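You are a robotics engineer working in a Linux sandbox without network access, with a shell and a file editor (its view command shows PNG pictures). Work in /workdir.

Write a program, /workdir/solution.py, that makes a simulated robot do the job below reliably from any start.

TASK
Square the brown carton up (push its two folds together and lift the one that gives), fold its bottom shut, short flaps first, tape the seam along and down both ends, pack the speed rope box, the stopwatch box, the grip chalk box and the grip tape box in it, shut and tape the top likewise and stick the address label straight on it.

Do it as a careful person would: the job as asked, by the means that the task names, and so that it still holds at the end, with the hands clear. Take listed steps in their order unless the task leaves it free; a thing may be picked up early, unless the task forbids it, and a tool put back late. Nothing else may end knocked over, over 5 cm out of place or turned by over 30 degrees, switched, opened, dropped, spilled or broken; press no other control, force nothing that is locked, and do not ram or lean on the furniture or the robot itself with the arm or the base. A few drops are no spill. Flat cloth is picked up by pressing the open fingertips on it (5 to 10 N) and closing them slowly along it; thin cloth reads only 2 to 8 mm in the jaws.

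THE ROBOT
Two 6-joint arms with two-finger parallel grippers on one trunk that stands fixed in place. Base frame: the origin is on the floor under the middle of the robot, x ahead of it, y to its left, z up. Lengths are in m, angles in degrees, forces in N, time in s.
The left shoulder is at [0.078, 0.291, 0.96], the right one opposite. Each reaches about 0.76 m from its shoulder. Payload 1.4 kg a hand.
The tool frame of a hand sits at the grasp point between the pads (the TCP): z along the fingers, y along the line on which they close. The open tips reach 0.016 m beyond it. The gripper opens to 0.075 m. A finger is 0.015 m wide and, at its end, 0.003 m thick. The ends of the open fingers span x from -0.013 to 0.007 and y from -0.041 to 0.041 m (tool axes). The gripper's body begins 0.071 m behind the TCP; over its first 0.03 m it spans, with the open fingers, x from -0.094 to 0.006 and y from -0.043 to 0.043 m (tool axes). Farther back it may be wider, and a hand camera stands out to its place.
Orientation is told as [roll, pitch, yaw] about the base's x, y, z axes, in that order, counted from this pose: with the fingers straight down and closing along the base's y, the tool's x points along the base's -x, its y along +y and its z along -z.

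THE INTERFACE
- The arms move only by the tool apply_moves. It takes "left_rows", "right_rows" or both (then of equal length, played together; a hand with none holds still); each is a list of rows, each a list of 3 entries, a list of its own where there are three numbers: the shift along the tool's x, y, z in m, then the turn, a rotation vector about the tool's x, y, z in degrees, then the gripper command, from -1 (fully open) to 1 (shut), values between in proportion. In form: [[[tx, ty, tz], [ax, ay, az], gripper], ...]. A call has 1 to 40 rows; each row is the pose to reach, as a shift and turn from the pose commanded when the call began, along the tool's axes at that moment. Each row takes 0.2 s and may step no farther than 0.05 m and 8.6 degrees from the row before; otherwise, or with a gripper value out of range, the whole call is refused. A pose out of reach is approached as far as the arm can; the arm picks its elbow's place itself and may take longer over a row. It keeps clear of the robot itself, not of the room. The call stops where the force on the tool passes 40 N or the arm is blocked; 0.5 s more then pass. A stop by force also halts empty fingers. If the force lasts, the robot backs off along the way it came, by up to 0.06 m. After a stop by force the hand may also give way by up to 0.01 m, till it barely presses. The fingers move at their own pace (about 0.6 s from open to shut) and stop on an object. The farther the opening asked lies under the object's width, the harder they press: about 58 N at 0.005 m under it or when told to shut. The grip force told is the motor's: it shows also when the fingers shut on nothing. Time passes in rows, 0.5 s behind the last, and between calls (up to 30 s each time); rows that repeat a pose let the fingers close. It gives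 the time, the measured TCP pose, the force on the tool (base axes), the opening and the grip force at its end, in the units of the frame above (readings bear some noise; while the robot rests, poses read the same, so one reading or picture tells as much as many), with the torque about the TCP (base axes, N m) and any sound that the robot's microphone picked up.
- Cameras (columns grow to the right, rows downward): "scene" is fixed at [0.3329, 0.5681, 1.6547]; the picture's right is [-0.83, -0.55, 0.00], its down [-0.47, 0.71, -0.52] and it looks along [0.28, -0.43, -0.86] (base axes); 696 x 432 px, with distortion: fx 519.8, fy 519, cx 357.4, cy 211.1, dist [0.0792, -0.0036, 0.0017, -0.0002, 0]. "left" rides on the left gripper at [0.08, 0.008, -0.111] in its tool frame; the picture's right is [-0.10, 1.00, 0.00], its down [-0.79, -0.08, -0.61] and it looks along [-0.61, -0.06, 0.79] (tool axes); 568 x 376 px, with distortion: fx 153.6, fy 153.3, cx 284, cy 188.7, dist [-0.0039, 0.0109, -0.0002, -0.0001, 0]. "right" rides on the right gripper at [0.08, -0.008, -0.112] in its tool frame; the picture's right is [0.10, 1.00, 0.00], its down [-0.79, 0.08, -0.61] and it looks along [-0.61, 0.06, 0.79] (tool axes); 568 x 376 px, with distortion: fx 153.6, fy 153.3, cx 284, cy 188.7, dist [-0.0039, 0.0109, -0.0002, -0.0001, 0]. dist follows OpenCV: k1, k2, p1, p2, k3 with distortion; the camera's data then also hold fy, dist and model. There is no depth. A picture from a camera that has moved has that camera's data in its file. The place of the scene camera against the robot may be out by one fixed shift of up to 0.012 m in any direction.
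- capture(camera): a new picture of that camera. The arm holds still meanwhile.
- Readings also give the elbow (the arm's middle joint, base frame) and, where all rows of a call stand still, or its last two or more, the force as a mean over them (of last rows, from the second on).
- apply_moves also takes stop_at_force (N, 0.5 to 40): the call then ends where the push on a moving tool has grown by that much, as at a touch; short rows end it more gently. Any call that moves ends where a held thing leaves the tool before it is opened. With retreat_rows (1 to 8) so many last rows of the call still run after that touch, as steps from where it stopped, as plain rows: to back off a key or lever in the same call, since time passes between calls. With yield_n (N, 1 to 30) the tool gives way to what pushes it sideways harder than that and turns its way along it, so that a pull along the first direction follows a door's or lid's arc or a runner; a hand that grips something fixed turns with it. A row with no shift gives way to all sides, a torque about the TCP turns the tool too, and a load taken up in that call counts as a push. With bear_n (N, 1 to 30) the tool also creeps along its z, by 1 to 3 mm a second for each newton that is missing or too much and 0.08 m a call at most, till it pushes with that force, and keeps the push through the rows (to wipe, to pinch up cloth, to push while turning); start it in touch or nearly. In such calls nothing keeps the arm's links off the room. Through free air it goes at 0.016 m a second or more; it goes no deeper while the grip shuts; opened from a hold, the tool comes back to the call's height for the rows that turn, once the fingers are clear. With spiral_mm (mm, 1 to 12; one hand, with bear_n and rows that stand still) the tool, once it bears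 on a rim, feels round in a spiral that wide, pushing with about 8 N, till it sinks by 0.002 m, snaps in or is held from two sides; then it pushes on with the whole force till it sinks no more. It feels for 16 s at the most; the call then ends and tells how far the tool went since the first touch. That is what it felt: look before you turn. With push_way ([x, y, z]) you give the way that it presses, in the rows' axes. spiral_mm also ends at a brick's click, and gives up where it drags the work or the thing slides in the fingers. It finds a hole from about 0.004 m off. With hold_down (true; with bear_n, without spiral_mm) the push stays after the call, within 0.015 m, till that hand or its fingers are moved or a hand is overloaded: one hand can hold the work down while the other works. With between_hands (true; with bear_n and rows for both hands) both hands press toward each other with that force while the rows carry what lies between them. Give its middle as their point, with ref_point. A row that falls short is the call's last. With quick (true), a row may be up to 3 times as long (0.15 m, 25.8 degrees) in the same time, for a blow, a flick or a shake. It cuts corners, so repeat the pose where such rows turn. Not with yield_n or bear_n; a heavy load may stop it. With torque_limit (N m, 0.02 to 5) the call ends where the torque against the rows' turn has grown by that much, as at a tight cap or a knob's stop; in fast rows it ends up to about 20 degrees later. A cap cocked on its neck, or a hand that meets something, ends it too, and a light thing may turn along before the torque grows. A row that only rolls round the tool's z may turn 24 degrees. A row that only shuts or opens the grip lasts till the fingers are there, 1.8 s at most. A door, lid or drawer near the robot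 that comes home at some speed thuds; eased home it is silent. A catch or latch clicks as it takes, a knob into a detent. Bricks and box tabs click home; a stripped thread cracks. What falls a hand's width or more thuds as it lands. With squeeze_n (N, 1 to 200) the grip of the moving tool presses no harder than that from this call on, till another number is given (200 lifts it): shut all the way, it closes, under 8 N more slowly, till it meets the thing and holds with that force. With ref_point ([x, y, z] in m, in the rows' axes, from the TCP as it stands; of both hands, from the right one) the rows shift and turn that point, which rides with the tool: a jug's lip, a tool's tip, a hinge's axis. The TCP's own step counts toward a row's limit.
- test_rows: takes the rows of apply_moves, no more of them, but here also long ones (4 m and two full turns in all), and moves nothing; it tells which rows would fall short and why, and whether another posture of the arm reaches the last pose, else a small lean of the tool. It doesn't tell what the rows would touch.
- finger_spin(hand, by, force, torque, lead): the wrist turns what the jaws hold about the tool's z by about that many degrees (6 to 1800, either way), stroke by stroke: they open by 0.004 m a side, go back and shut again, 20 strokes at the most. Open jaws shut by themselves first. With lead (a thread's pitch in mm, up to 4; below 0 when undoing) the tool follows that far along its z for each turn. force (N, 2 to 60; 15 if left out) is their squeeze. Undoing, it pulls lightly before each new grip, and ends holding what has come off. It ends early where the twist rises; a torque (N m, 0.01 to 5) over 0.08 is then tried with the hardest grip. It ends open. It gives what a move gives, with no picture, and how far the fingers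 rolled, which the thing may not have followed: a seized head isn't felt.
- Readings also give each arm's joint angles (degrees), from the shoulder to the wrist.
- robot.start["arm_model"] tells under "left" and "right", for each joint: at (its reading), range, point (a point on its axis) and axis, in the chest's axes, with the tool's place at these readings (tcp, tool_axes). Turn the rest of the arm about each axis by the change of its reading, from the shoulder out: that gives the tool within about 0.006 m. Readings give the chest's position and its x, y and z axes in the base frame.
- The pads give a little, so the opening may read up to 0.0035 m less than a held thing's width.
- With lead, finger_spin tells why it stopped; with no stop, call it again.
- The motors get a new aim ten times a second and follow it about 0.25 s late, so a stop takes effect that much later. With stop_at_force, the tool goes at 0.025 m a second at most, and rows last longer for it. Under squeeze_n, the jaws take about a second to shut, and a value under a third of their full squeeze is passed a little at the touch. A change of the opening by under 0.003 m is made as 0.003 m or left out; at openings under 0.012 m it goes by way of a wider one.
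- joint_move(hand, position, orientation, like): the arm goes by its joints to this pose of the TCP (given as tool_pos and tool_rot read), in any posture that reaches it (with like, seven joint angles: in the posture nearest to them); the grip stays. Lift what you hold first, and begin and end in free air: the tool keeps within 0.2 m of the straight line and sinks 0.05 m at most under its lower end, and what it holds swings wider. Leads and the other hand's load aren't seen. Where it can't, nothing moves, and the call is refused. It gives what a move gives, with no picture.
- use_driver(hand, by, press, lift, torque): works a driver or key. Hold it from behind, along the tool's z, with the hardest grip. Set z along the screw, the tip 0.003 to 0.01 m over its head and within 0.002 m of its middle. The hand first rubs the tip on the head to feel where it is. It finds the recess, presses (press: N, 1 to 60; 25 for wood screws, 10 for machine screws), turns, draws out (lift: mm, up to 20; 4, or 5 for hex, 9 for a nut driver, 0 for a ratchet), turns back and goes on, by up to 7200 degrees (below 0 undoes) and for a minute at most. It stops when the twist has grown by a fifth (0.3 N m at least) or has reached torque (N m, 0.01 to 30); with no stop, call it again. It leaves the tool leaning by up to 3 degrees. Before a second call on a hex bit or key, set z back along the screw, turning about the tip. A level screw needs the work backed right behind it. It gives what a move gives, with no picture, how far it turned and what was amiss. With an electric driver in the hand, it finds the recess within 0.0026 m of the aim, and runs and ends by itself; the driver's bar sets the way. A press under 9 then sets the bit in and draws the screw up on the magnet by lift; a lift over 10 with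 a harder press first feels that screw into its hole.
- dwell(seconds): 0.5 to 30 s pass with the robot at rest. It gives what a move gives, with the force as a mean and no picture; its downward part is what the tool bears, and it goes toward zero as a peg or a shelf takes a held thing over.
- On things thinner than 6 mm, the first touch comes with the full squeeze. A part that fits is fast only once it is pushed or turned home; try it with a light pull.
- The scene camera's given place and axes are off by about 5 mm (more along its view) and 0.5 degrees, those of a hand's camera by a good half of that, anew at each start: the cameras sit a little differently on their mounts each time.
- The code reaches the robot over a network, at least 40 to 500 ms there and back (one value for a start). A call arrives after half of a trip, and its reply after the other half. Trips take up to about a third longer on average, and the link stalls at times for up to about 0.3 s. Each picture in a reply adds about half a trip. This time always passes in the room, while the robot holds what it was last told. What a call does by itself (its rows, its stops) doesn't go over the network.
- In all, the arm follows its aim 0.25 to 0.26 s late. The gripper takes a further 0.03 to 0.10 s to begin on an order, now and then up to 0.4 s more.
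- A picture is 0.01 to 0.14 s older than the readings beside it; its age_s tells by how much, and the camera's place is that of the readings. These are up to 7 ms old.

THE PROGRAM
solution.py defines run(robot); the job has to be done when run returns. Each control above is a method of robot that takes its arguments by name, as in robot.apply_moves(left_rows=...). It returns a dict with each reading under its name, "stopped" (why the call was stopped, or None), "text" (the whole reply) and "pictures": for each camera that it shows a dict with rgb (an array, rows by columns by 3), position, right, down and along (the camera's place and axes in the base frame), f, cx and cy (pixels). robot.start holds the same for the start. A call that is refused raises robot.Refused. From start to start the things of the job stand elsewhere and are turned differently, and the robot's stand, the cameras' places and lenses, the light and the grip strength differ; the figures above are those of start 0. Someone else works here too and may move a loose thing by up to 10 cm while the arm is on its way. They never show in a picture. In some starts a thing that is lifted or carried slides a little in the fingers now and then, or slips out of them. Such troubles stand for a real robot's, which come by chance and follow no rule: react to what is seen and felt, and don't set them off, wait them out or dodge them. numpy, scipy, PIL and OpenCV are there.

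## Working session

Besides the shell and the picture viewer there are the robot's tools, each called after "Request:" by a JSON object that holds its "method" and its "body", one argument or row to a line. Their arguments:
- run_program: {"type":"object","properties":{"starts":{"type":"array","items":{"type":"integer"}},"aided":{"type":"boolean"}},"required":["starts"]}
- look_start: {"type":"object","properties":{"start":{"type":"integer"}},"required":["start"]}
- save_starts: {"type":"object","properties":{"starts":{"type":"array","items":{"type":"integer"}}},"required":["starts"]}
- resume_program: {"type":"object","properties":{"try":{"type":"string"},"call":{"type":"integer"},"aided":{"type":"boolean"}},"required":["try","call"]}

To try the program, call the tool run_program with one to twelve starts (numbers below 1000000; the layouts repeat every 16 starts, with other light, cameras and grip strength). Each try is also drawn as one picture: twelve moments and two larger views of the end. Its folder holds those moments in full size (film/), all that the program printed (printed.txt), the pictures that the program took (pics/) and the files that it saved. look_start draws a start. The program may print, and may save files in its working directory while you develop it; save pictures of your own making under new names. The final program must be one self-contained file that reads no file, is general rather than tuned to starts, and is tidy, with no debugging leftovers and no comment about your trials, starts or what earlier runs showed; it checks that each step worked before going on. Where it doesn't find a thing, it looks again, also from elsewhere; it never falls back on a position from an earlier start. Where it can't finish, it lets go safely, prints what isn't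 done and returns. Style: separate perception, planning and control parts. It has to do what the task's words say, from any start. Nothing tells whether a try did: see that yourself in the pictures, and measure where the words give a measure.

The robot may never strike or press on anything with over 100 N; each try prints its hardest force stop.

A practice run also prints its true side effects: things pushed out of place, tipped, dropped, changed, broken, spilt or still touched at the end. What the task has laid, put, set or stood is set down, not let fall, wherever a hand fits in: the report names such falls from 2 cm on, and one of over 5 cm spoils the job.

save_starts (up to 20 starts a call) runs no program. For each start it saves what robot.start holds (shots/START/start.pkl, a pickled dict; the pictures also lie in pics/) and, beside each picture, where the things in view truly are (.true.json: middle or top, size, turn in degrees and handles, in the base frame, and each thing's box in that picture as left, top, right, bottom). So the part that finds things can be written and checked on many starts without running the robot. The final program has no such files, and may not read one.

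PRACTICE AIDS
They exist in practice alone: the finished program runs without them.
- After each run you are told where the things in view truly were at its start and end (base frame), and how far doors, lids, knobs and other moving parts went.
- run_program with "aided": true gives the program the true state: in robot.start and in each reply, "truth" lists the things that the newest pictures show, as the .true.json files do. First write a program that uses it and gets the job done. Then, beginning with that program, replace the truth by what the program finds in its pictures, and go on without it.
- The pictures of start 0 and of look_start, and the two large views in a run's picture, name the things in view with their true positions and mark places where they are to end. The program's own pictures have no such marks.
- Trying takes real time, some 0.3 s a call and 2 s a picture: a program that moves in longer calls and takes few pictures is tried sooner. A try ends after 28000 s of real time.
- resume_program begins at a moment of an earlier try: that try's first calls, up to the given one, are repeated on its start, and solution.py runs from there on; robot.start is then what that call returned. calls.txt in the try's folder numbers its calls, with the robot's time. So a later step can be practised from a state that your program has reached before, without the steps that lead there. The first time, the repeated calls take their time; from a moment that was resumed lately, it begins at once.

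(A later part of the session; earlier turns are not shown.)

```bash
cd /workdir; ls; wc -l dev/src/*.py
```

```text
dev
pics
runs
shots
solution.py
start0
v
   254 dev/src/00_geometry.py
   286 dev/src/05_models.py
   276 dev/src/08_seeing.py
   170 dev/src/10_calibration.py
    49 dev/src/12_tracking.py
   323 dev/src/20_gestures.py
   195 dev/src/25_planning.py
   210 dev/src/30_control.py
   256 dev/src/35_worker.py
   670 dev/src/40_skills.py
    21 dev/src/60_job.py
  2710 total
```

```bash
cd /workdir/dev/src; cat 30_control.py 35_worker.py
```

```text
# =====================================================================================
# Control: motion of the two hands
# =====================================================================================

class Hands:
    """Moves the hands along paths of true poses, making up for the joints' offsets, give and friction."""

    FRICTION, LOAD_FRICTION = vec(0.45, 0.33, 0.3, 0.75, 0.7, 0.75), 0.17
    STIFFNESS = np.radians(vec(80, 80, 80, 10, 10, 10))

    def __init__(self, robot):
        self.robot, self.reading, self.heard = robot, robot.start, []
        self.arms = {hand: Arm(hand) for hand in HANDS}
        self.sent = {hand: self.read_pose(hand) for hand in HANDS}
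        self.jaws = {hand: WIDE for hand in HANDS}
        self.load = {hand: None for hand in HANDS}
        self.aim, self.lead, self.trim, self.push = {}, {}, {}, {}
        for hand, arm in self.arms.items():
            arm.mount = arm.nominal_mount = self.sent[hand].inverse() @ Camera(robot.start["pictures"][hand]).pose
            self.aim_at_rest(hand)

    # ---- readings

    def call(self, control, **arguments):
        reply = getattr(self.robot, control)(**arguments)
        if "left_tool_pos" in reply:
            self.reading = reply
        self.heard += [word for line in re.findall(r"heard: (.*)", reply["text"]) for word in re.findall(r"\w+", line)]
        return reply

    def read_pose(self, hand):
        return Pose(self.reading[hand + "_tool_pos"], from_rpy(*self.reading[hand + "_tool_rot"]))

    def readings(self, hand):
        return np.delete(np.array(self.reading[hand + "_joint angles"], float), 2)

    def opening(self, hand):
        return self.reading[hand + "_width"]

    def torques(self, hand, angles, wrench):
        """The joints' torques that exert this wrench and bear what the hand carries."""
        arm = self.arms[hand]
        if self.load[hand]:
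            weight, centre = self.load[hand]
            wrench = wrench + weight * np.r_[Z, np.cross(arm.tool(angles).R @ centre, Z)]
        return arm.jacobian(angles).T @ wrench

    def angles(self, hand):
        """The joints' true angles."""
        arm = self.arms[hand]
        angles = self.readings(hand) + arm.offsets
        return angles - arm.FLEX * (arm.weight(angles) + self.torques(hand, angles, self.push[hand]))

    def pose(self, hand):
        """Where the tool truly is."""
        return self.arms[hand].tool(self.angles(hand))

    def target(self, hand):
        """Where the tool was last told to be."""
        return self.arms[hand].tool(self.aim[hand])

    def lag(self, hand):
        """By how much the fingertips fall short of their target."""
        return self.target(hand).at(TIP) - self.pose(hand).at(TIP)

    def exerted(self, hand):
        """The force that the tool exerts, from how far the joints are held back."""
        arm, angles = self.arms[hand], self.angles(hand)
        told = Arm(hand).solve(self.sent[hand]) - self.lead[hand] - self.trim[hand]
        torque = self.STIFFNESS * (told - self.readings(hand)) - self.torques(hand, angles, np.zeros(6))
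        J = arm.jacobian(angles)
        at_tip = J[:3] + np.cross(J[3:].T, arm.tool(angles).R @ TIP).T
        weight = 1 / (self.STIFFNESS * self.FRICTION + self.LOAD_FRICTION * abs(arm.weight(angles)))
        return np.linalg.lstsq(at_tip.T * weight[:, None], torque * weight, rcond=None)[0]

    def picture(self, hand):
        """A view from a hand's camera, with the robot's own parts marked in it."""
        view, arm, other = View(self.call("capture", camera=hand)["pictures"][hand], hand), self.arms[hand], OTHER[hand]
        view.angles, view.pose = self.angles(hand) - arm.offsets, self.pose(hand) @ arm.mount
        view.hidden = gripper_mask(view, arm, self.opening(hand))
        own = arm_balls(arm, self.angles(hand), self.opening(hand))[-11:]
        view.mark_robot(np.vstack([own, arm_balls(self.arms[other], self.angles(other), self.opening(other))]))
        return view

    # ---- motion

    def aim_at_rest(self, hand):
        self.lead[hand], self.trim[hand], self.push[hand] = np.zeros((3, 6))
        self.aim[hand] = self.angles(hand)

    def order(self, hand, angles, wrench):
        """The readings to ask for, friction aside, to stand at these angles with this wrench; and the friction there."""
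        arm, torques = self.arms[hand], self.torques(hand, angles, wrench)
        borne = arm.weight(angles) + torques
        return (angles - arm.offsets + arm.FLEX * borne + torques / self.STIFFNESS,
                self.FRICTION + self.LOAD_FRICTION * abs(borne) / self.STIFFNESS)

    def play(self, tracks, rest=1, **options):
        """Plays tracks of (angles, jaws, wrench), one entry a row, for one hand or both together."""
        rows = {}
        for hand, track in tracks.items():
            arm, lead, trim = self.arms[hand], self.lead[hand], self.trim[hand]
            last, rows[hand] = self.order(hand, self.aim[hand], self.push[hand])[0], []
            for angles, jaws, wrench in track + track[-1:] * rest:
                order, friction = self.order(hand, angles, wrench)
                lead = np.clip(lead + 6 * (order - last), -friction, friction)
                trim, last = trim * np.exp(-abs(order - last) / 12), order
                rows[hand].append((arm.nominal(np.clip(order + lead + trim, arm.LOW + 0.3, arm.HIGH - 0.3)), jaws))
            self.aim[hand], self.lead[hand], self.trim[hand], self.push[hand] = angles, lead, trim, wrench
        steps, last = [], {hand: self.sent[hand] for hand in tracks}
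        for row in zip(*rows.values()):
            gaps = np.array([last[hand].gap(pose) for hand, (pose, _) in zip(tracks, row)])
            parts = int((gaps / (0.048, 8.3)).max()) + 1
            steps += [{hand: (last[hand].blend(pose, k / parts), jaws) for hand, (pose, jaws) in zip(tracks, row)}
                      for k in range(1, parts + 1)]
            last = {hand: pose for hand, (pose, _) in zip(tracks, row)}
        for begin in range(0, len(steps), 40):
            self.send(steps[begin:begin + 40], options)

    def send(self, steps, options):
        arguments = {}
        for hand in steps[0]:
            back = self.sent[hand].inverse()
            moves = [(back @ step[hand][0], step[hand][1]) for step in steps]
            arguments[hand + "_rows"] = [[move.p.tolist(), rotvec(move.R).tolist(), float(np.clip(1 - 2 * jaws / WIDE, -1, 1))]
                                         for move, jaws in moves]
            self.sent[hand], self.jaws[hand] = steps[-1][hand]
        reply = self.call("apply_moves", **arguments, **options)
        if reply["stopped"] or "out of reach" in reply["text"]:
            for hand in HANDS:
                self.resync(hand)
            raise Failed(reply["stopped"] or "a pose was out of reach")

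    def resync(self, hand):
        """Makes the commanded pose known again after a call that ended early."""
        pose = self.read_pose(hand)
        with contextlib.suppress(self.robot.Refused):
            self.call("joint_move", hand=hand, position=pose.p.tolist(), orientation=to_rpy(pose.R).tolist(),
                      like=list(self.reading[hand + "_joint angles"]))
        self.sent[hand] = pose
        self.aim_at_rest(hand)

    def follow(self, speed=0.12, spin=30.0, rest=1, curved=False, options=None, **paths):
        """Moves through waypoints (poses or Ways), given per hand; both hands keep in step.

        Legs are straight, or with `curved` straight in joint space."""
        tracks = {hand: [] for hand in paths}
        state = {hand: (self.target(hand), self.aim[hand], self.jaws[hand], self.push[hand]) for hand in paths}
        for ways in zip(*paths.values()):
            goal, count = {}, 1
            for hand, way in zip(paths, ways):
                way = way if isinstance(way, Way) else Way(way)
                before, angles_before, jaws, wrench_before = state[hand]
                pose = way.pose_for(self.arms[hand]) if way.pose else before
                angles = self.reach(hand, pose) if way.pose else angles_before
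                wrench = wrench_before if way.push is None else np.r_[way.push, np.cross(pose.R @ way.at, way.push)]
                goal[hand] = (pose, angles, jaws if way.jaws is None else way.jaws, wrench)
                distance, angle = before.gap(pose)
                seconds = max(distance / speed, angle / spin, abs(angles - angles_before).max() / (1.5 * spin),
                              np.linalg.norm((wrench - wrench_before)[:3]) / 12)
                count = max(count, int(np.ceil(seconds / 0.2 - 1e-3)))
            for hand in paths:
                (a, qa, _, wa), (b, qb, jaws, wb) = state[hand], goal[hand]
                tracks[hand] += [(qa + t * (qb - qa) if curved or a is b else self.reach(hand, a.blend(b, t)),
                                  jaws, wa + t * (wb - wa)) for t in np.arange(1, count + 1) / count]
            state = goal
        for hand, track in tracks.items():
            (before, _, _), (angles, jaws, wrench) = ([(self.aim[hand], 0, 0)] + track)[-2:]
            track[-1:-1] = [(before + t * (angles - before), jaws, wrench) for t in (0.6, 0.88) if rest]
        self.play(tracks, rest, **(options or {}))

    def reach(self, hand, pose):
        angles = self.arms[hand].solve(pose)
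        if self.arms[hand].margin(angles) < -4:
            raise Failed(f"the {hand} hand cannot reach {np.round(pose.p, 3).tolist()}")
        return angles

    def move(self, hand, *waypoints, **settings):
        self.follow(**{hand: waypoints}, **settings)

    def together(self, *moments, **settings):
        """Moves through moments, each of which gives the waypoints of the hands by name."""
        self.follow(**{hand: [moment[hand] for moment in moments] for hand in moments[0]}, **settings)

    def shift(self, hand, by, **settings):
        self.move(hand, self.arms[hand].eased(self.target(hand) + by), **settings)

    def settle(self, *hands):
        """In free air, trims away what the hands are off their targets."""
        for _ in range(3):
            off = [hand for hand in hands if np.linalg.norm(self.lag(hand)) > 0.002]
            if not off:
                return
            for hand in off:
                error, friction = self.aim[hand] - self.angles(hand), self.order(hand, self.aim[hand], self.push[hand])[1]
                way, astray = np.sign(error), abs(error) > 0.12
                ahead = np.clip(way * (self.lead[hand] + self.trim[hand] + error), 0.8 * friction, friction + 1.5)
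                self.lead[hand] = np.where(astray, way * friction, self.lead[hand])
                self.trim[hand] = np.where(astray, way * (ahead - friction), self.trim[hand])
            self.follow(**{hand: [Way()] for hand in off})

    def set_jaws(self, hand, *openings):
        self.move(hand, *[Way(jaws=opening) for opening in openings], rest=3)

    def grip(self, hand, squeeze):
        """Shuts the jaws with this force and returns the opening at which they stopped."""
        self.move(hand, Way(jaws=SHUT), rest=6, options={"squeeze_n": squeeze})
        return self.opening(hand)


# =====================================================================================
# Control: going about, looking, taking and setting down
# =====================================================================================

# Joint angles for the survey, the same for both arms.
SURVEY = [(5, 10, 85, 80, 90, 0), (-20, 35, 75, 60, 55, 10), (-15, 15, 115, 25, 110, -35), (0, -10, 130, 55, 65, -45),
          (15, 45, 55, 80, 80, -85), (28, 20, 100, 75, 100, -10), (20, 35, 90, 35, 85, 45), (5, 45, 65, 75, 120, 80),
          (-25, 10, 115, 65, 125, -10), (-5, 55, 40, 85, 85, -15), (15, -15, 120, 75, 90, 10), (-15, 10, 85, 65, 90, 0)]


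class Cargo:
    """A thing in the jaws, in the tool's frame, with the opening that it gave and the place that it was taken from."""

    def __init__(self, name, origin, grasp, width):
        self.name, self.origin, self.width = name, origin, width
        self.thing = origin.but(pose=grasp.inverse())

    @property
    def grasp(self):
        return self.thing.pose.inverse()


class Worker:
    """Joins eyes, plans and hands, and keeps what is known of the things."""

    def __init__(self, robot):
        self.hands, self.things = Hands(robot), {}
        self.planner = Planner(self.hands.arms, self.things)
        self.cargo, self.pinching, self.first_seen, self.packed = {}, set(), {}, {}
        self.lens, self.neutral = {}, {}

    @property
    def carton(self):
        return self.things["carton"]

    def idle(self, hand):
        return hand not in self.cargo and hand not in self.pinching and not self.hands.push[hand].any()

    def until(self, done, act, what, tries=3):
        """Acts until it is seen to be done; picks itself up after mishaps."""
        for _ in range(tries):
            if done():
                return
            try:
                act()
            except Failed as mishap:
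                print(f"While trying to {what}: {mishap}")
                self.recover()
        if not done():
            raise Failed(f"could not {what}")

    def recover(self):
        """Takes the hands off everything but what they still carry, and looks at the carton anew."""
        for hand in HANDS:
            if hand in self.cargo and not self.holds(hand):
                self.release(hand, self.cargo[hand].origin.put(*self.hands.pose(hand).p[:2], self.cargo[hand].origin.pose.yaw))
            with contextlib.suppress(Failed):
                self.back_off(hand)
        self.look("carton", *self.carton.likely_upsets(), flaps=self.carton.loose_flaps())

    def back_off(self, hand):
        hands = self.hands
        hands.move(hand, Way(push=FREE))
        if hand not in self.cargo:
            hands.load[hand] = None
            self.pinching.discard(hand)
            if hands.opening(hand) > 0.001:
                hands.set_jaws(hand, min(WIDE, hands.opening(hand) + 0.012))
        tool = hands.target(hand)
        if tool.p[2] < 0.98:
            hands.move(hand, Way(tool) + (0.05 * Z - 0.03 * tool.R[:, 2]), speed=0.06)

    # ---- free motion

    def limbs(self):
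        hands = self.hands
        return {hand: Limb(hands.arms[hand], hands.aim[hand], hands.jaws[hand] if hand not in self.cargo else self.cargo[hand].width,
                           thing_balls(self.cargo[hand].thing) if hand in self.cargo else NOTHING) for hand in HANDS}

    def go(self, **ways):
        """Takes the hands through free air to these waypoints; an idle hand makes room."""
        hands = self.hands
        goals = {hand: hands.reach(hand, way.pose_for(hands.arms[hand])) for hand, way in ways.items()}
        limbs = self.limbs()
        plan, slack = self.planner.routes(limbs, goals)
        for hand in set(HANDS) - set(ways):
            crowded = apart(limbs[hand].balls(), limbs[OTHER[hand]].at(goals[OTHER[hand]]).balls()) < 0.06
            if (slack < 0 or crowded) and self.idle(hand) and abs(limbs[hand].angles - PARK).max() > 1:
                roomy = self.planner.routes(limbs, {hand: PARK, **goals})
                plan, slack = roomy if roomy[1] > min(slack, 0) - 0.005 else (plan, slack)
        if slack < -0.035:
            raise Failed("there is no free way for the hands")
        for hand, postures in plan:
            path = [Way(hands.arms[hand].tool(posture), push=FREE) for posture in postures]
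            jaws = ways[hand].jaws if hand in ways and hand not in self.cargo else None
            hands.move(hand, *path, Way(jaws=jaws), curved=True, speed=0.12 if hand in self.cargo else 0.2, spin=40, rest=2)

    def take_posture(self, **postures):
        self.go(**{hand: Way(self.hands.arms[hand].tool(posture)) for hand, posture in postures.items()})

    def park(self, *hands):
        self.take_posture(**dict.fromkeys(hands, PARK))

    # ---- looking

    def survey(self):
        """Looks at the table from many postures, calibrates the arms and finds all things."""
        hands, views = self.hands, []
        for posture in SURVEY:
            hands.follow(speed=0.2, spin=40, rest=4, curved=True, **{hand: [hands.arms[hand].tool(vec(*posture))] for hand in HANDS})
            views += [hands.picture(hand) for hand in HANDS]
        self.stock(views)

    def stock(self, views):
        for view in views:
            self.lens[view.name] = copy.copy(view)
            self.lens[view.name].clear_to = np.where(view.hidden, 0, 9).astype(np.float32)
        for hand in HANDS:
            self.neutral[hand] = np.median(np.vstack([view.table_tints() for view in views if view.name == hand]), 0)
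        for view in views:
            view.balance(self.neutral[view.name])
        self.things.update(take_stock(self.hands.arms, views))
        for hand in HANDS:
            self.hands.aim_at_rest(hand)
        self.first_seen = dict(self.things)

    def picture(self, hand):
        view = self.hands.picture(hand)
        view.balance(self.neutral[hand])
        return view

    def view(self, hand, points, hiding, earlier=()):
        """A picture of these points; an idle hand first goes where it sees them well, and otherwise than the earlier views."""
        if self.idle(hand):
            limbs = self.limbs()
            posture = self.planner.lookout(limbs[hand], limbs[OTHER[hand]], self.lens[hand], points, hiding, [v.pose.p for v in earlier])
            if posture is not limbs[hand].angles:
                self.take_posture(**{hand: posture})
        return self.picture(hand)

    def in_sight(self, name):
        """All other things that may hide the named one."""
        return self.planner.others(name) + [cargo.thing.but(pose=self.hands.pose(hand) @ cargo.thing.pose)
                                            for hand, cargo in self.cargo.items() if cargo.name != name]

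    def look(self, name, *guesses, hands=HANDS, views=(), flaps=None):
        """Finds a thing anew, at one of the guesses or around the first, and looks again from elsewhere until it has."""
        guesses, views = guesses or (self.things[name],), list(views)
        self.things[name] = guesses[0]
        for extent, turns in ((0.12, 30), (0.12, 30), (0.2, 90), (0.35, 180)):
            known = self.in_sight(name)
            for hand in hands if not views or extent > 0.12 else ():
                views.append(self.view(hand, guesses[0].corners(), hulls(known), views))
            found = self.identify(name, guesses, views, known, extent, turns, flaps)
            if found:
                self.things[name] = found
                return found
            views, hands = (views, HANDS) if extent > 0.12 else ([], hands)
        raise Failed(f"the {name} is nowhere to be seen")

    def identify(self, name, guesses, views, known, extent, turns, flaps):
        found = recognise(guesses, views, known, extent, turns)
        return fit_carton(found, views, known, flaps or {}) if found and name == "carton" else found

    def confirm(self, name, *hands):
        """Makes sure, from where the hands are about to take hold, that the thing has not been moved."""
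        before, poses = self.things[name], [self.hands.target(hand) for hand in hands]
        found = self.look(name, hands=hands, views=[self.picture(hand) for hand in hands])
        distance, angle = found.pose.gap(before.pose)
        if distance > 0.015 or angle > 10:
            raise Failed(f"the {name} has been moved")
        if any(pose.gap(self.hands.target(hand))[0] > 0.001 for hand, pose in zip(hands, poses)):
            self.go(**{hand: Way(pose) for hand, pose in zip(hands, poses)})
        return found

    def check_cargo(self, hand, views):
        """Takes over how the thing lies in the jaws, and returns the grasp."""
        cargo = self.cargo[hand]
        found = fit_in_hand(cargo.thing, self.hands.pose(hand), views, hulls(self.in_sight(cargo.name)))
        if not self.holds(hand):
            raise Failed(f"the {cargo.name} has slipped out of the fingers")
        if found.support > found.SUPPORT:
            cargo.thing = found
        return cargo.grasp

    def sees_tape(self):
        self.look("carton", flaps={1: (40, 90), 3: (40, 90)})
        return min(self.carton.upper[1::2]) > 75

    def look_inside(self, name):
        box = self.things.pop(name)
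        self.things[name] = None
        self.packed[name] = box

    def finish(self):
        self.park(*HANDS)

    # ---- taking and setting down

    def holds(self, hand):
        return self.hands.opening(hand) > 0.5 * self.cargo[hand].width

    def descend(self, hand, pose, back):
        """Brings the hand exactly to a pose, from this far back."""
        hands = self.hands
        hands.move(hand, Way(pose) + back, rest=2)
        hands.settle(hand)
        hands.move(hand, pose, speed=0.05, rest=2)
        if np.linalg.norm(hands.lag(hand)) > 0.009:
            raise Failed("the fingers met something")

    def pick(self, hand, name, grasp, width, squeeze, back=Z):
        """Takes hold of a thing; the grasp is a waypoint in its frame."""
        self.go(**{hand: Way(self.things[name].pose @ grasp.pose, grasp.jaws) + 0.09 * back})
        thing = self.confirm(name, hand)
        self.descend(hand, thing.pose @ grasp.pose, 0.04 * back)
        opening = self.hands.grip(hand, squeeze)
        if not width - 0.005 < opening < width + 0.012:
            raise Failed(f"the fingers did not get hold of the {name}")
        self.cargo[hand], self.things[name] = Cargo(name, thing, grasp.pose, opening), None
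        self.hands.load[hand] = thing.WEIGHT, grasp.pose.local(thing.CENTRE_OF_MASS)

    def release(self, hand, thing):
        self.things[self.cargo.pop(hand).name], self.hands.load[hand] = thing, None

    def set_down(self, hand, thing, jaws):
        """Lowers what the hand holds from just above this place, lets go of it and rises."""
        hands, pose = self.hands, thing.pose @ self.cargo[hand].grasp
        hands.move(hand, pose + 0.002 * Z, speed=0.05, rest=2)
        self.release(hand, thing)
        hands.move(hand, pose, Way(jaws=jaws), rest=4)
        hands.move(hand, Way(pose) + 0.07 * Z)

    def carry(self, hand, thing, jaws):
        """Carries what the hand holds to this place, low over the table, and sets it down."""
        self.hands.shift(hand, 0.03 * Z)
        self.go(**{hand: Way(thing.pose @ self.cargo[hand].grasp) + 0.03 * Z})
        self.set_down(hand, thing, jaws)

    def pinch(self, hand, pose_on, back, jaws=0.05, squeeze=30):
        """Takes hold of a flap at pose_on(carton)."""
        self.go(**{hand: Way(pose_on(self.carton), jaws) + back})
        self.hands.move(hand, pose_on(self.carton), speed=0.06, rest=2)
        self.close_on_flap(hand, squeeze)

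    def close_on_flap(self, hand, squeeze, widest=0.01):
        self.pinching.add(hand)
        if not 0.001 < self.hands.grip(hand, squeeze) < widest:
            raise Failed("the fingers did not get hold of the flap")

    def unpinch(self, hand, away, openings=(0.015, 0.03)):
        self.hands.move(hand, *[Way(jaws=opening, push=FREE) for opening in openings], rest=2)
        self.pinching.discard(hand)
        self.hands.shift(hand, away, speed=0.08)
```

```bash
cd /workdir/dev/src; cat 20_gestures.py
```

```text
# =====================================================================================
# Planning: how the hands stand to the things
# =====================================================================================

class Way:
    """A waypoint: the tool's pose, the jaws' opening, and the force to exert at a point given in the tool's frame.

    What is left out stays as it was. A loose pose may lean as far as it takes to be within reach."""

    def __init__(self, pose=None, jaws=None, push=None, at=TIP, loose=False):
        self.pose, self.jaws, self.push, self.at, self.loose = pose, jaws, push, at, loose

    def __add__(self, shift):
        """The same waypoint somewhere else, in free air."""
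        return Way(self.pose + shift, self.jaws, FREE, loose=True)

    def pushing(self, force):
        return Way(self.pose, self.jaws, force, self.at, self.loose)

    def pose_for(self, arm):
        return arm.eased(self.pose) if self.loose else self.pose


def shifted(moment, shift):
    """A moment gives the waypoints of one hand or both by name."""
    return {hand: way + shift for hand, way in moment.items()}


def at_tip(point, R):
    return Pose(point - R @ TIP, R)


def pinch(carton, wall, toward, angle=0.0, offset=0.04, lean=45.0):
    """The jaws across a flap, with the hand leaning along its edge to the side that `toward` points to."""
    flap = carton.hinge(wall) @ Pose(FREE, rx(-angle))
    s = np.sign(flap.R[:, 0] @ toward)
    return flap @ Pose((s * offset, 0, 0.055), axes((-s * sind(lean), 0, -cosd(lean)), s * X))


def side_pinch(carton, hand, wall, angle=0.0):
    """A long flap held by the hand from its own side."""
    return pinch(carton, wall, SIDE[hand] * carton.pose.R[:, 0], angle)


def end_pinch(carton, wall, angle):
    """A long flap held at its near end, so that the hand can turn it shut."""
    return pinch(carton, wall, -carton.pose.R[:, 0], angle, 0.08, 72)


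def towing_pinch(carton):
    return pinch(carton, 2, -carton.pose.R[:, 1], 0, 0, 20)


class FlapPush:
    """A closed fingertip that shuts a flap (sign 1) or spreads it (-1).

    attitude(angle) is its rotation in the carton's frame, spot(angle) its place along the hinge and out from it."""

    def __init__(self, carton, wall, sign, attitude, spot=lambda angle: (0, 0.053)):
        self.carton, self.hinge, self.sign, self.attitude, self.spot = carton, carton.hinge(wall), sign, attitude, spot

    def normal(self, angle):
        return self.sign * self.hinge.R @ vec(0, cosd(angle), -sind(angle))

    def stand_off(self, angle, R):
        normal = self.normal(angle)
        return (0.001 + abs(normal @ R) @ (0.0075, 0.003, 0)) * normal

    def way(self, angle, moment=0.0, gap=0.0, beyond=0.0):
        R, normal, (along, radius) = self.carton.pose.R @ self.attitude(angle), self.normal(angle), self.spot(angle)
        point = self.hinge.at(along, (radius + beyond) * sind(angle), (radius + beyond) * cosd(angle))
        return Way(at_tip(point - self.stand_off(angle, R) - gap * normal, R), SHUT, moment / radius * normal, loose=True)

    def angle(self, pose, about):
        """The flap's angle that follows from the hand's pose."""
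        _, inward, up = self.hinge.local(pose.at(TIP) + self.stand_off(about, pose.R))
        return atand(inward, up)


def short_flap_push(carton, hand, aside=0.0):
    """On an open tube the push begins aside, next to the wall that is held; else it would shear the tube."""
    inward = -SIDE[hand] * X

    def attitude(angle):
        lean = np.interp(angle, (0, 90, 130, 150), (52, 45, 33, 20))
        return axes(sind(lean) * inward - cosd(lean) * Z, -Z - inward)

    def spot(angle):
        return np.interp(angle, (18, 32, 60, 90), (1, 0.9, 0.5, 0)) * -aside, np.interp(angle, (20, 110), (0.062, 0.05))

    return FlapPush(carton, 1 - SIDE[hand], 1, attitude, spot)


def top_short_flap_pushes(carton):
    far = FlapPush(carton, 0, 1, lambda angle: ry(10) @ from_rpy(0, np.interp(angle, (0, 90, 128), (-36, -22, -15)), 90))
    return {"left": short_flap_push(carton, "left"), "right": far}


def long_flap_pushes(carton):
    return {"left": FlapPush(carton, 1, 1, lambda angle: axes((0.707, -0.55, -0.707), -Z), lambda angle: (0.022, 0.054)),
            "right": FlapPush(carton, 3, 1, lambda angle: axes((-0.2, 0.643, -0.766), -Z), lambda angle: (0.022, 0.054))}


def spreading_pushes(carton):
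    return {hand: FlapPush(carton, 2 + SIDE[hand], -1,
                           lambda angle, s=SIDE[hand]: from_rpy(s * np.interp(-angle, (0, 60, 90, 125), (6, 0, 0, 15)), -15, 0))
            for hand in HANDS}


def flaps_pushed(pushes, *arguments, **settings):
    return {hand: push.way(*arguments, **settings) for hand, push in pushes.items()}


def presser(carton):
    """The open fingertips on both short flaps."""
    return Way(carton.pose @ at_tip(vec(0, -0.018, 0.046), rz(90) @ from_rpy(0, -25, 0)), WIDE)


def astride(carton, angle):
    """The open fingertips on both long flaps, near the end at which the tape is cut."""
    opening = 2 * (0.076 - 0.052 * sind(angle) + 0.002 * cosd(angle))
    return Way(carton.pose @ at_tip(vec(-0.06, 0, 0.053 + 0.052 * cosd(angle)), axes((sind(40), 0, -cosd(40)), -Z)), min(opening, WIDE))


def steadying(carton):
    """A closed fingertip beside the tape, clear of the gun's way."""
    return Way(carton.pose @ at_tip(vec(-0.04, 0.052, 0.05), axes((0.433, -0.75, -0.5), -Z) @ rz(270)), SHUT)


def by_the_sides(carton, point, pitch, force=0.0, gap=0.0, roll=40):
    """Both closed fingertips on the long walls, on the line across the carton through this point."""
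    R = rz(carton.heading)
    return {hand: Way(at_tip(point - s * (0.08 + gap) * R[:, 1], R @ from_rpy(roll * s, pitch, 0)), SHUT, s * force * R[:, 1])
            for hand, s in SIDE.items()}


def fingertip_on(hand, point, push=FREE):
    return Way(at_tip(point, from_rpy(30 * SIDE[hand], -15, 0)), SHUT, push, loose=True)


class Squaring:
    """The left fingertip stops the left fold on the mat; the right one pushes the other fold toward it and up."""

    def __init__(self, carton):
        self.floor = Pose((*carton.hinge(3).at(0, 0, -carton.HINGE[3])[:2], MAT), rz(carton.pose.yaw))
        self.facing = self.floor.R @ rz(90)

    def stop(self, gap=0.0, push=FREE):
        return Way(at_tip(self.floor.at(-0.104 - gap, 0, 0), self.facing @ from_rpy(-42, -10, 0)), SHUT, push, loose=True)

    def diagonal(self, shear):
        return self.floor.R @ vec(0.2 + 0.15 * cosd(shear), 0, 0.15 * sind(shear))

    def fold(self, shear, push=FREE, gap=0.0):
        point = self.floor.at(0.1 + (0.15 + gap) * cosd(shear) + np.interp(shear, (90, 100), (0, 0.003 + gap)), 0,
                              0.004 + (0.15 + gap) * sind(shear) + np.interp(shear, (90, 100), (0, 0.003)))
        R = self.facing @ from_rpy(max(18 - 0.3 * shear, -9), np.interp(shear, (96, 126), (-10, -31)), 0)
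        at = vec(0, 0.005, np.interp(shear, (90, 100), (0.01, 0.004)))
        return Way(Pose(point - R @ at, R), SHUT, push, at, loose=True)

    def raising(self, shear):
        diagonal, along = self.diagonal(shear), self.floor.R[:, 0]
        force = min(22, 23 * np.linalg.norm(diagonal) / sind(shear) + 1) * unit(diagonal)
        return {"left": self.stop(0, 0.8 * force @ along * along - 8 * Z), "right": self.fold(shear, -force)}

    def overbending(self, shear):
        return self.fold(shear, -3 * unit(unit(self.diagonal(shear)) + 0.4 * Z))

    def around(self, shear, left, right, push=FREE):
        """Both fingertips at these gaps from the folds."""
        return {"left": self.stop(left, 4 * push), "right": self.fold(shear, push, right)}


class Erecting:
    """The right hand wedges the upper flap of the lying tube in its jaws, carries the tube tilted and stands it up over its far edge."""

    EDGE, DEPTH, SLOPE = vec(0, -0.077, -0.123), 0.031, 45
    STAGES = ((12, 0.1, 0), (22, 0.3, 0), (33, 0.7, 0.005), (33, 1, 0.005), (38, 1, 0), (50, 1, 0), (65, 1, 0), (80, 1, 0), (89, 1, 0))

    def __init__(self, lying, standing):
        self.lying = lying
        self.feet = [Pose((*pose.at(self.EDGE)[:2], MAT), rz(pose.yaw)) for pose in (lying.pose, standing.pose)]

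    def tilted(self, tilt, share, lift):
        foot = self.feet[0].blend(self.feet[1], share)
        R = foot.R @ rx(90 - tilt)
        return self.lying.but(pose=Pose(foot.p + lift * Z - R @ self.EDGE, R))

    def wedging(self, carton, tilt, opening=None):
        """The hand, no flatter than it can be, with the flap's edge on its lower finger."""
        angle = max(0, self.SLOPE - tilt)
        opening = opening or self.DEPTH * sind(angle) / cosd(angle)
        edge = carton.hinge(1) @ Pose(carton.FLAP * Z)
        return edge @ Pose(FREE, rx(angle)) @ (edge.inverse() @ side_pinch(carton, "right", 1) - opening / 2 * Y)

    def approach(self):
        out = self.lying.pose.R[:, 2]
        return [Way(self.wedging(self.lying, 0, opening) + far * out, opening) for opening, far in ((0.06, 0.05), (0.06, -0.002), (0.038, -0.004))]

    def ways(self):
        return [Way(self.wedging(self.tilted(*stage), stage[0]), SHUT, -np.interp(stage[0], (33, 50), (0, 2)) * Z) for stage in self.STAGES]


class Tumble:
    """A quarter turn of the carton away from the robot, held between the fingertips at its centre of mass."""

    CENTRE = vec(0, 0, -0.012)

    def __init__(self, carton, place):
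        self.carton = carton
        self.start, self.place = [Pose(there.pose.at(self.CENTRE), rz(there.heading)) for there in (carton, place)]

    def turned(self, angle, lift=0.0):
        base = self.start.blend(self.place, min(1, angle / 40))
        R = base.R @ ry(angle) @ self.start.R.T @ self.carton.pose.R
        height = -((self.carton.pose.local(self.carton.corners()) - self.CENTRE) @ R[2]).min()
        return self.carton.but(pose=Pose(vec(*base.p[:2], MAT + height + lift) - R @ self.CENTRE, R))

    def hold(self, angle, lift=0.0, force=9.0, gap=0.0):
        carton = self.turned(angle, lift)
        return by_the_sides(carton, carton.pose.at(self.CENTRE), min(angle, 85) - 70, force, gap)


class Taping:
    """The gun's way down the far end wall, along the seam and down the near one: rows of the roller's place along the
    seam and above the top, the gun's tilt, and the force along the seam and upward."""

    APPROACH = [(-0.14, 0.03, 80, 0, 0), (-0.135, -0.05, 85, 0, 0)]
    FIRST_WALL = [(-0.115, -0.05, 85, 5, 0), (-0.115, -0.005, 85, 5, 0), (-0.115, 0, 85, 1, 0), (-0.112, 0.024, 82, 0, 0)]
    FIRST_HALF = [(-0.09, 0.022, 80, 0, 0), (-0.09, 0.012, 80, 0, -5), (-0.04, 0.012, 80, 1, -5), (0, 0.012, 80, 1, -5)]
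    SECOND_HALF = [(0.05, 0.012, 60, 1, -5), (0.09, 0.012, 45, 1, -5), (0.097, 0.012, 42, 0, -1), (0.125, 0.02, 38, 0, 0)]
    LAST_WALL = [(0.125, -0.008, 36, 0, 0), (0.124, -0.022, 34, 0, 0), (0.115, -0.022, 34, -3.5, 0), (0.115, -0.052, 34, -3.5, 0)]
    CUT = [(0.115, -0.052, 48, -3, 0), (0.12, -0.052, 62, -3, 0)]
    LEAVE = [(0.14, -0.052, 62, 0, 0), (0.15, 0.03, 62, 0, 0)]

    def __init__(self, carton, grasp):
        self.top, self.grasp = carton.pose @ Pose(0.05 * Z, rz(180)), grasp

    def way(self, x, z, tilt, along, up):
        R = self.top.R @ np.column_stack([(-cosd(tilt), 0, -sind(tilt)), (-sind(tilt), 0, cosd(tilt)), Y])
        gun = Pose(self.top.at(x, 0, z) - R @ Gun.ROLLER, R)
        return Way(gun @ self.grasp, SHUT, self.top.R @ vec(along, 0, up), self.grasp.local(Gun.ROLLER))

    def moments(self, rows, holder, force=0.0):
        """The gun's waypoints while the left hand holds the carton down against its pull."""
        return [{"right": self.way(*row), "left": holder.pushing(-force * Z - 0.5 * row[3] * self.top.R[:, 0])} for row in rows]


# Where the tool stands in the frame of what it holds.
GUN_CARRYING_GRASP = Pose((-0.058, -0.0177, -0.005), from_rpy(0, -30, 0))
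GUN_TAPING_GRASP = Pose((-0.062, -0.0177, -0.005), from_rpy(0, 20, 180))


def box_grasp(box, offset, depth, lean):
    return at_tip(vec(offset, 0, box.size[2] / 2 - depth), from_rpy(0, lean, 0))


def box_holds(box):
    """Grasps with what they cost and the opening that they need, cheapest first. Skewed ones reach farther."""
    holds = []
    for lean, roll, twist, flip in itertools.product((0, -15, 15, 25, 35, 45, 50), (0, -10, 10, -20, 20), (0, -10, 10, -20, 20), (0, 180)):
        width = box.size[1] / cosd(twist) / cosd(roll)
        opening = width + (0.015 + 0.02 * sind(abs(lean))) * abs(sind(twist)) + 0.012
        height = max(box.size[2] - 0.02, 0.003 + opening / 2 * abs(sind(roll)) + 0.0075 * sind(abs(lean)))
        if opening <= WIDE and height + width / 2 * abs(sind(roll)) <= box.size[2] - 0.006:
            grasp = at_tip(vec(0, 0, height - box.size[2] / 2), rz(twist + flip) @ rx(roll) @ from_rpy(0, -lean, 0))
            holds.append((abs(lean) / 120 + (abs(roll) + abs(twist)) / 50, grasp, min(WIDE, opening + 0.01)))
    return sorted(holds, key=lambda hold: hold[0])


def box_drag(box, arm, lean):
    """The side of a closed fingertip on a box's top, a little before its middle."""
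    out = unit((box.pose.p - arm.base.p) * (1, 1, 0))
    R = rotation(lean * np.cross(out, Z)) @ from_rpy(0, 0, atand(out[1], out[0]) + 90 * arm.side)
    return Way(at_tip(box.pose.at(0, 0, box.size[2] / 2 + 0.002) - 0.008 * out, R), SHUT)


def label_grasp(incline):
    return at_tip(vec(-0.03, 0, 0), rz(20) @ axes((cosd(incline), 0, -sind(incline)), -Y))


class Packing:
    """The rope lies along the carton's left wall; the other boxes stand crosswise beside it, the lowest one last and in the middle."""

    ORDER = ("speed rope box", "grip chalk box", "grip tape box", "stopwatch box")
    PLACES = dict(zip(ORDER, ((-0.012, 0.008, 0), (0.037, -0.021, -90), (-0.037, -0.023, -90), (0, -0.023, -90))))
    FLOOR = -0.043

    def __init__(self, carton):
        self.frame = carton.pose

    @staticmethod
    def grasp(box):
        return box_grasp(box, -0.045, 0.014, 8) if box.name == Packing.ORDER[0] else box_grasp(box, -0.012, 0.012, -9)

    def place(self, box, height=0.0, share=1.0, aside=0.0):
        x, y, yaw = self.PLACES[box.name]
        return self.frame @ Pose((share * x, y + aside, self.FLOOR + box.size[2] / 2 + height), rz(yaw))

    def descent(self, box, grasp):
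        """Waypoints from above the flaps to the floor; the last but one is just above the other boxes."""
        aside = 0.015 if self.PLACES[box.name][2] else 0.0
        stages = ((0.18, 0.5, aside), (0.1, 0.7, aside), (0.05, 1, aside), (0.046, 1, 0), (0.005, 1, 0))
        return [Way(self.place(box, *stage) @ grasp, SHUT, loose=True) for stage in stages]

    def crosswise(self, y, z, lean=-9.0, jaws=None):
        return Way(self.frame @ at_tip(vec(0, y, self.FLOOR + z), from_rpy(0, lean, -90)), jaws, loose=True)

    def shove(self):
        """The open fingers' backs push the rope to the wall."""
        return [self.crosswise(*row, WIDE) for row in ((-0.015, 0.19, -9), (-0.02, 0.08, -9), (-0.03, 0.029, -13), (0, 0.028, -6),
                                                       (0.034, 0.027, 2), (0, 0.03, -4))]


def label_place(carton):
    """On the near long flap, with its long side along the seam."""
    return carton.pose @ Pose((0, -0.038, 0.05))


def label_press(place, x=0.02, y=0.0, push=FREE):
    return Way(at_tip(place.at(x, y, 0), rz(place.yaw - 10) @ from_rpy(-35, -25, 0)), SHUT, push, loose=True)
```

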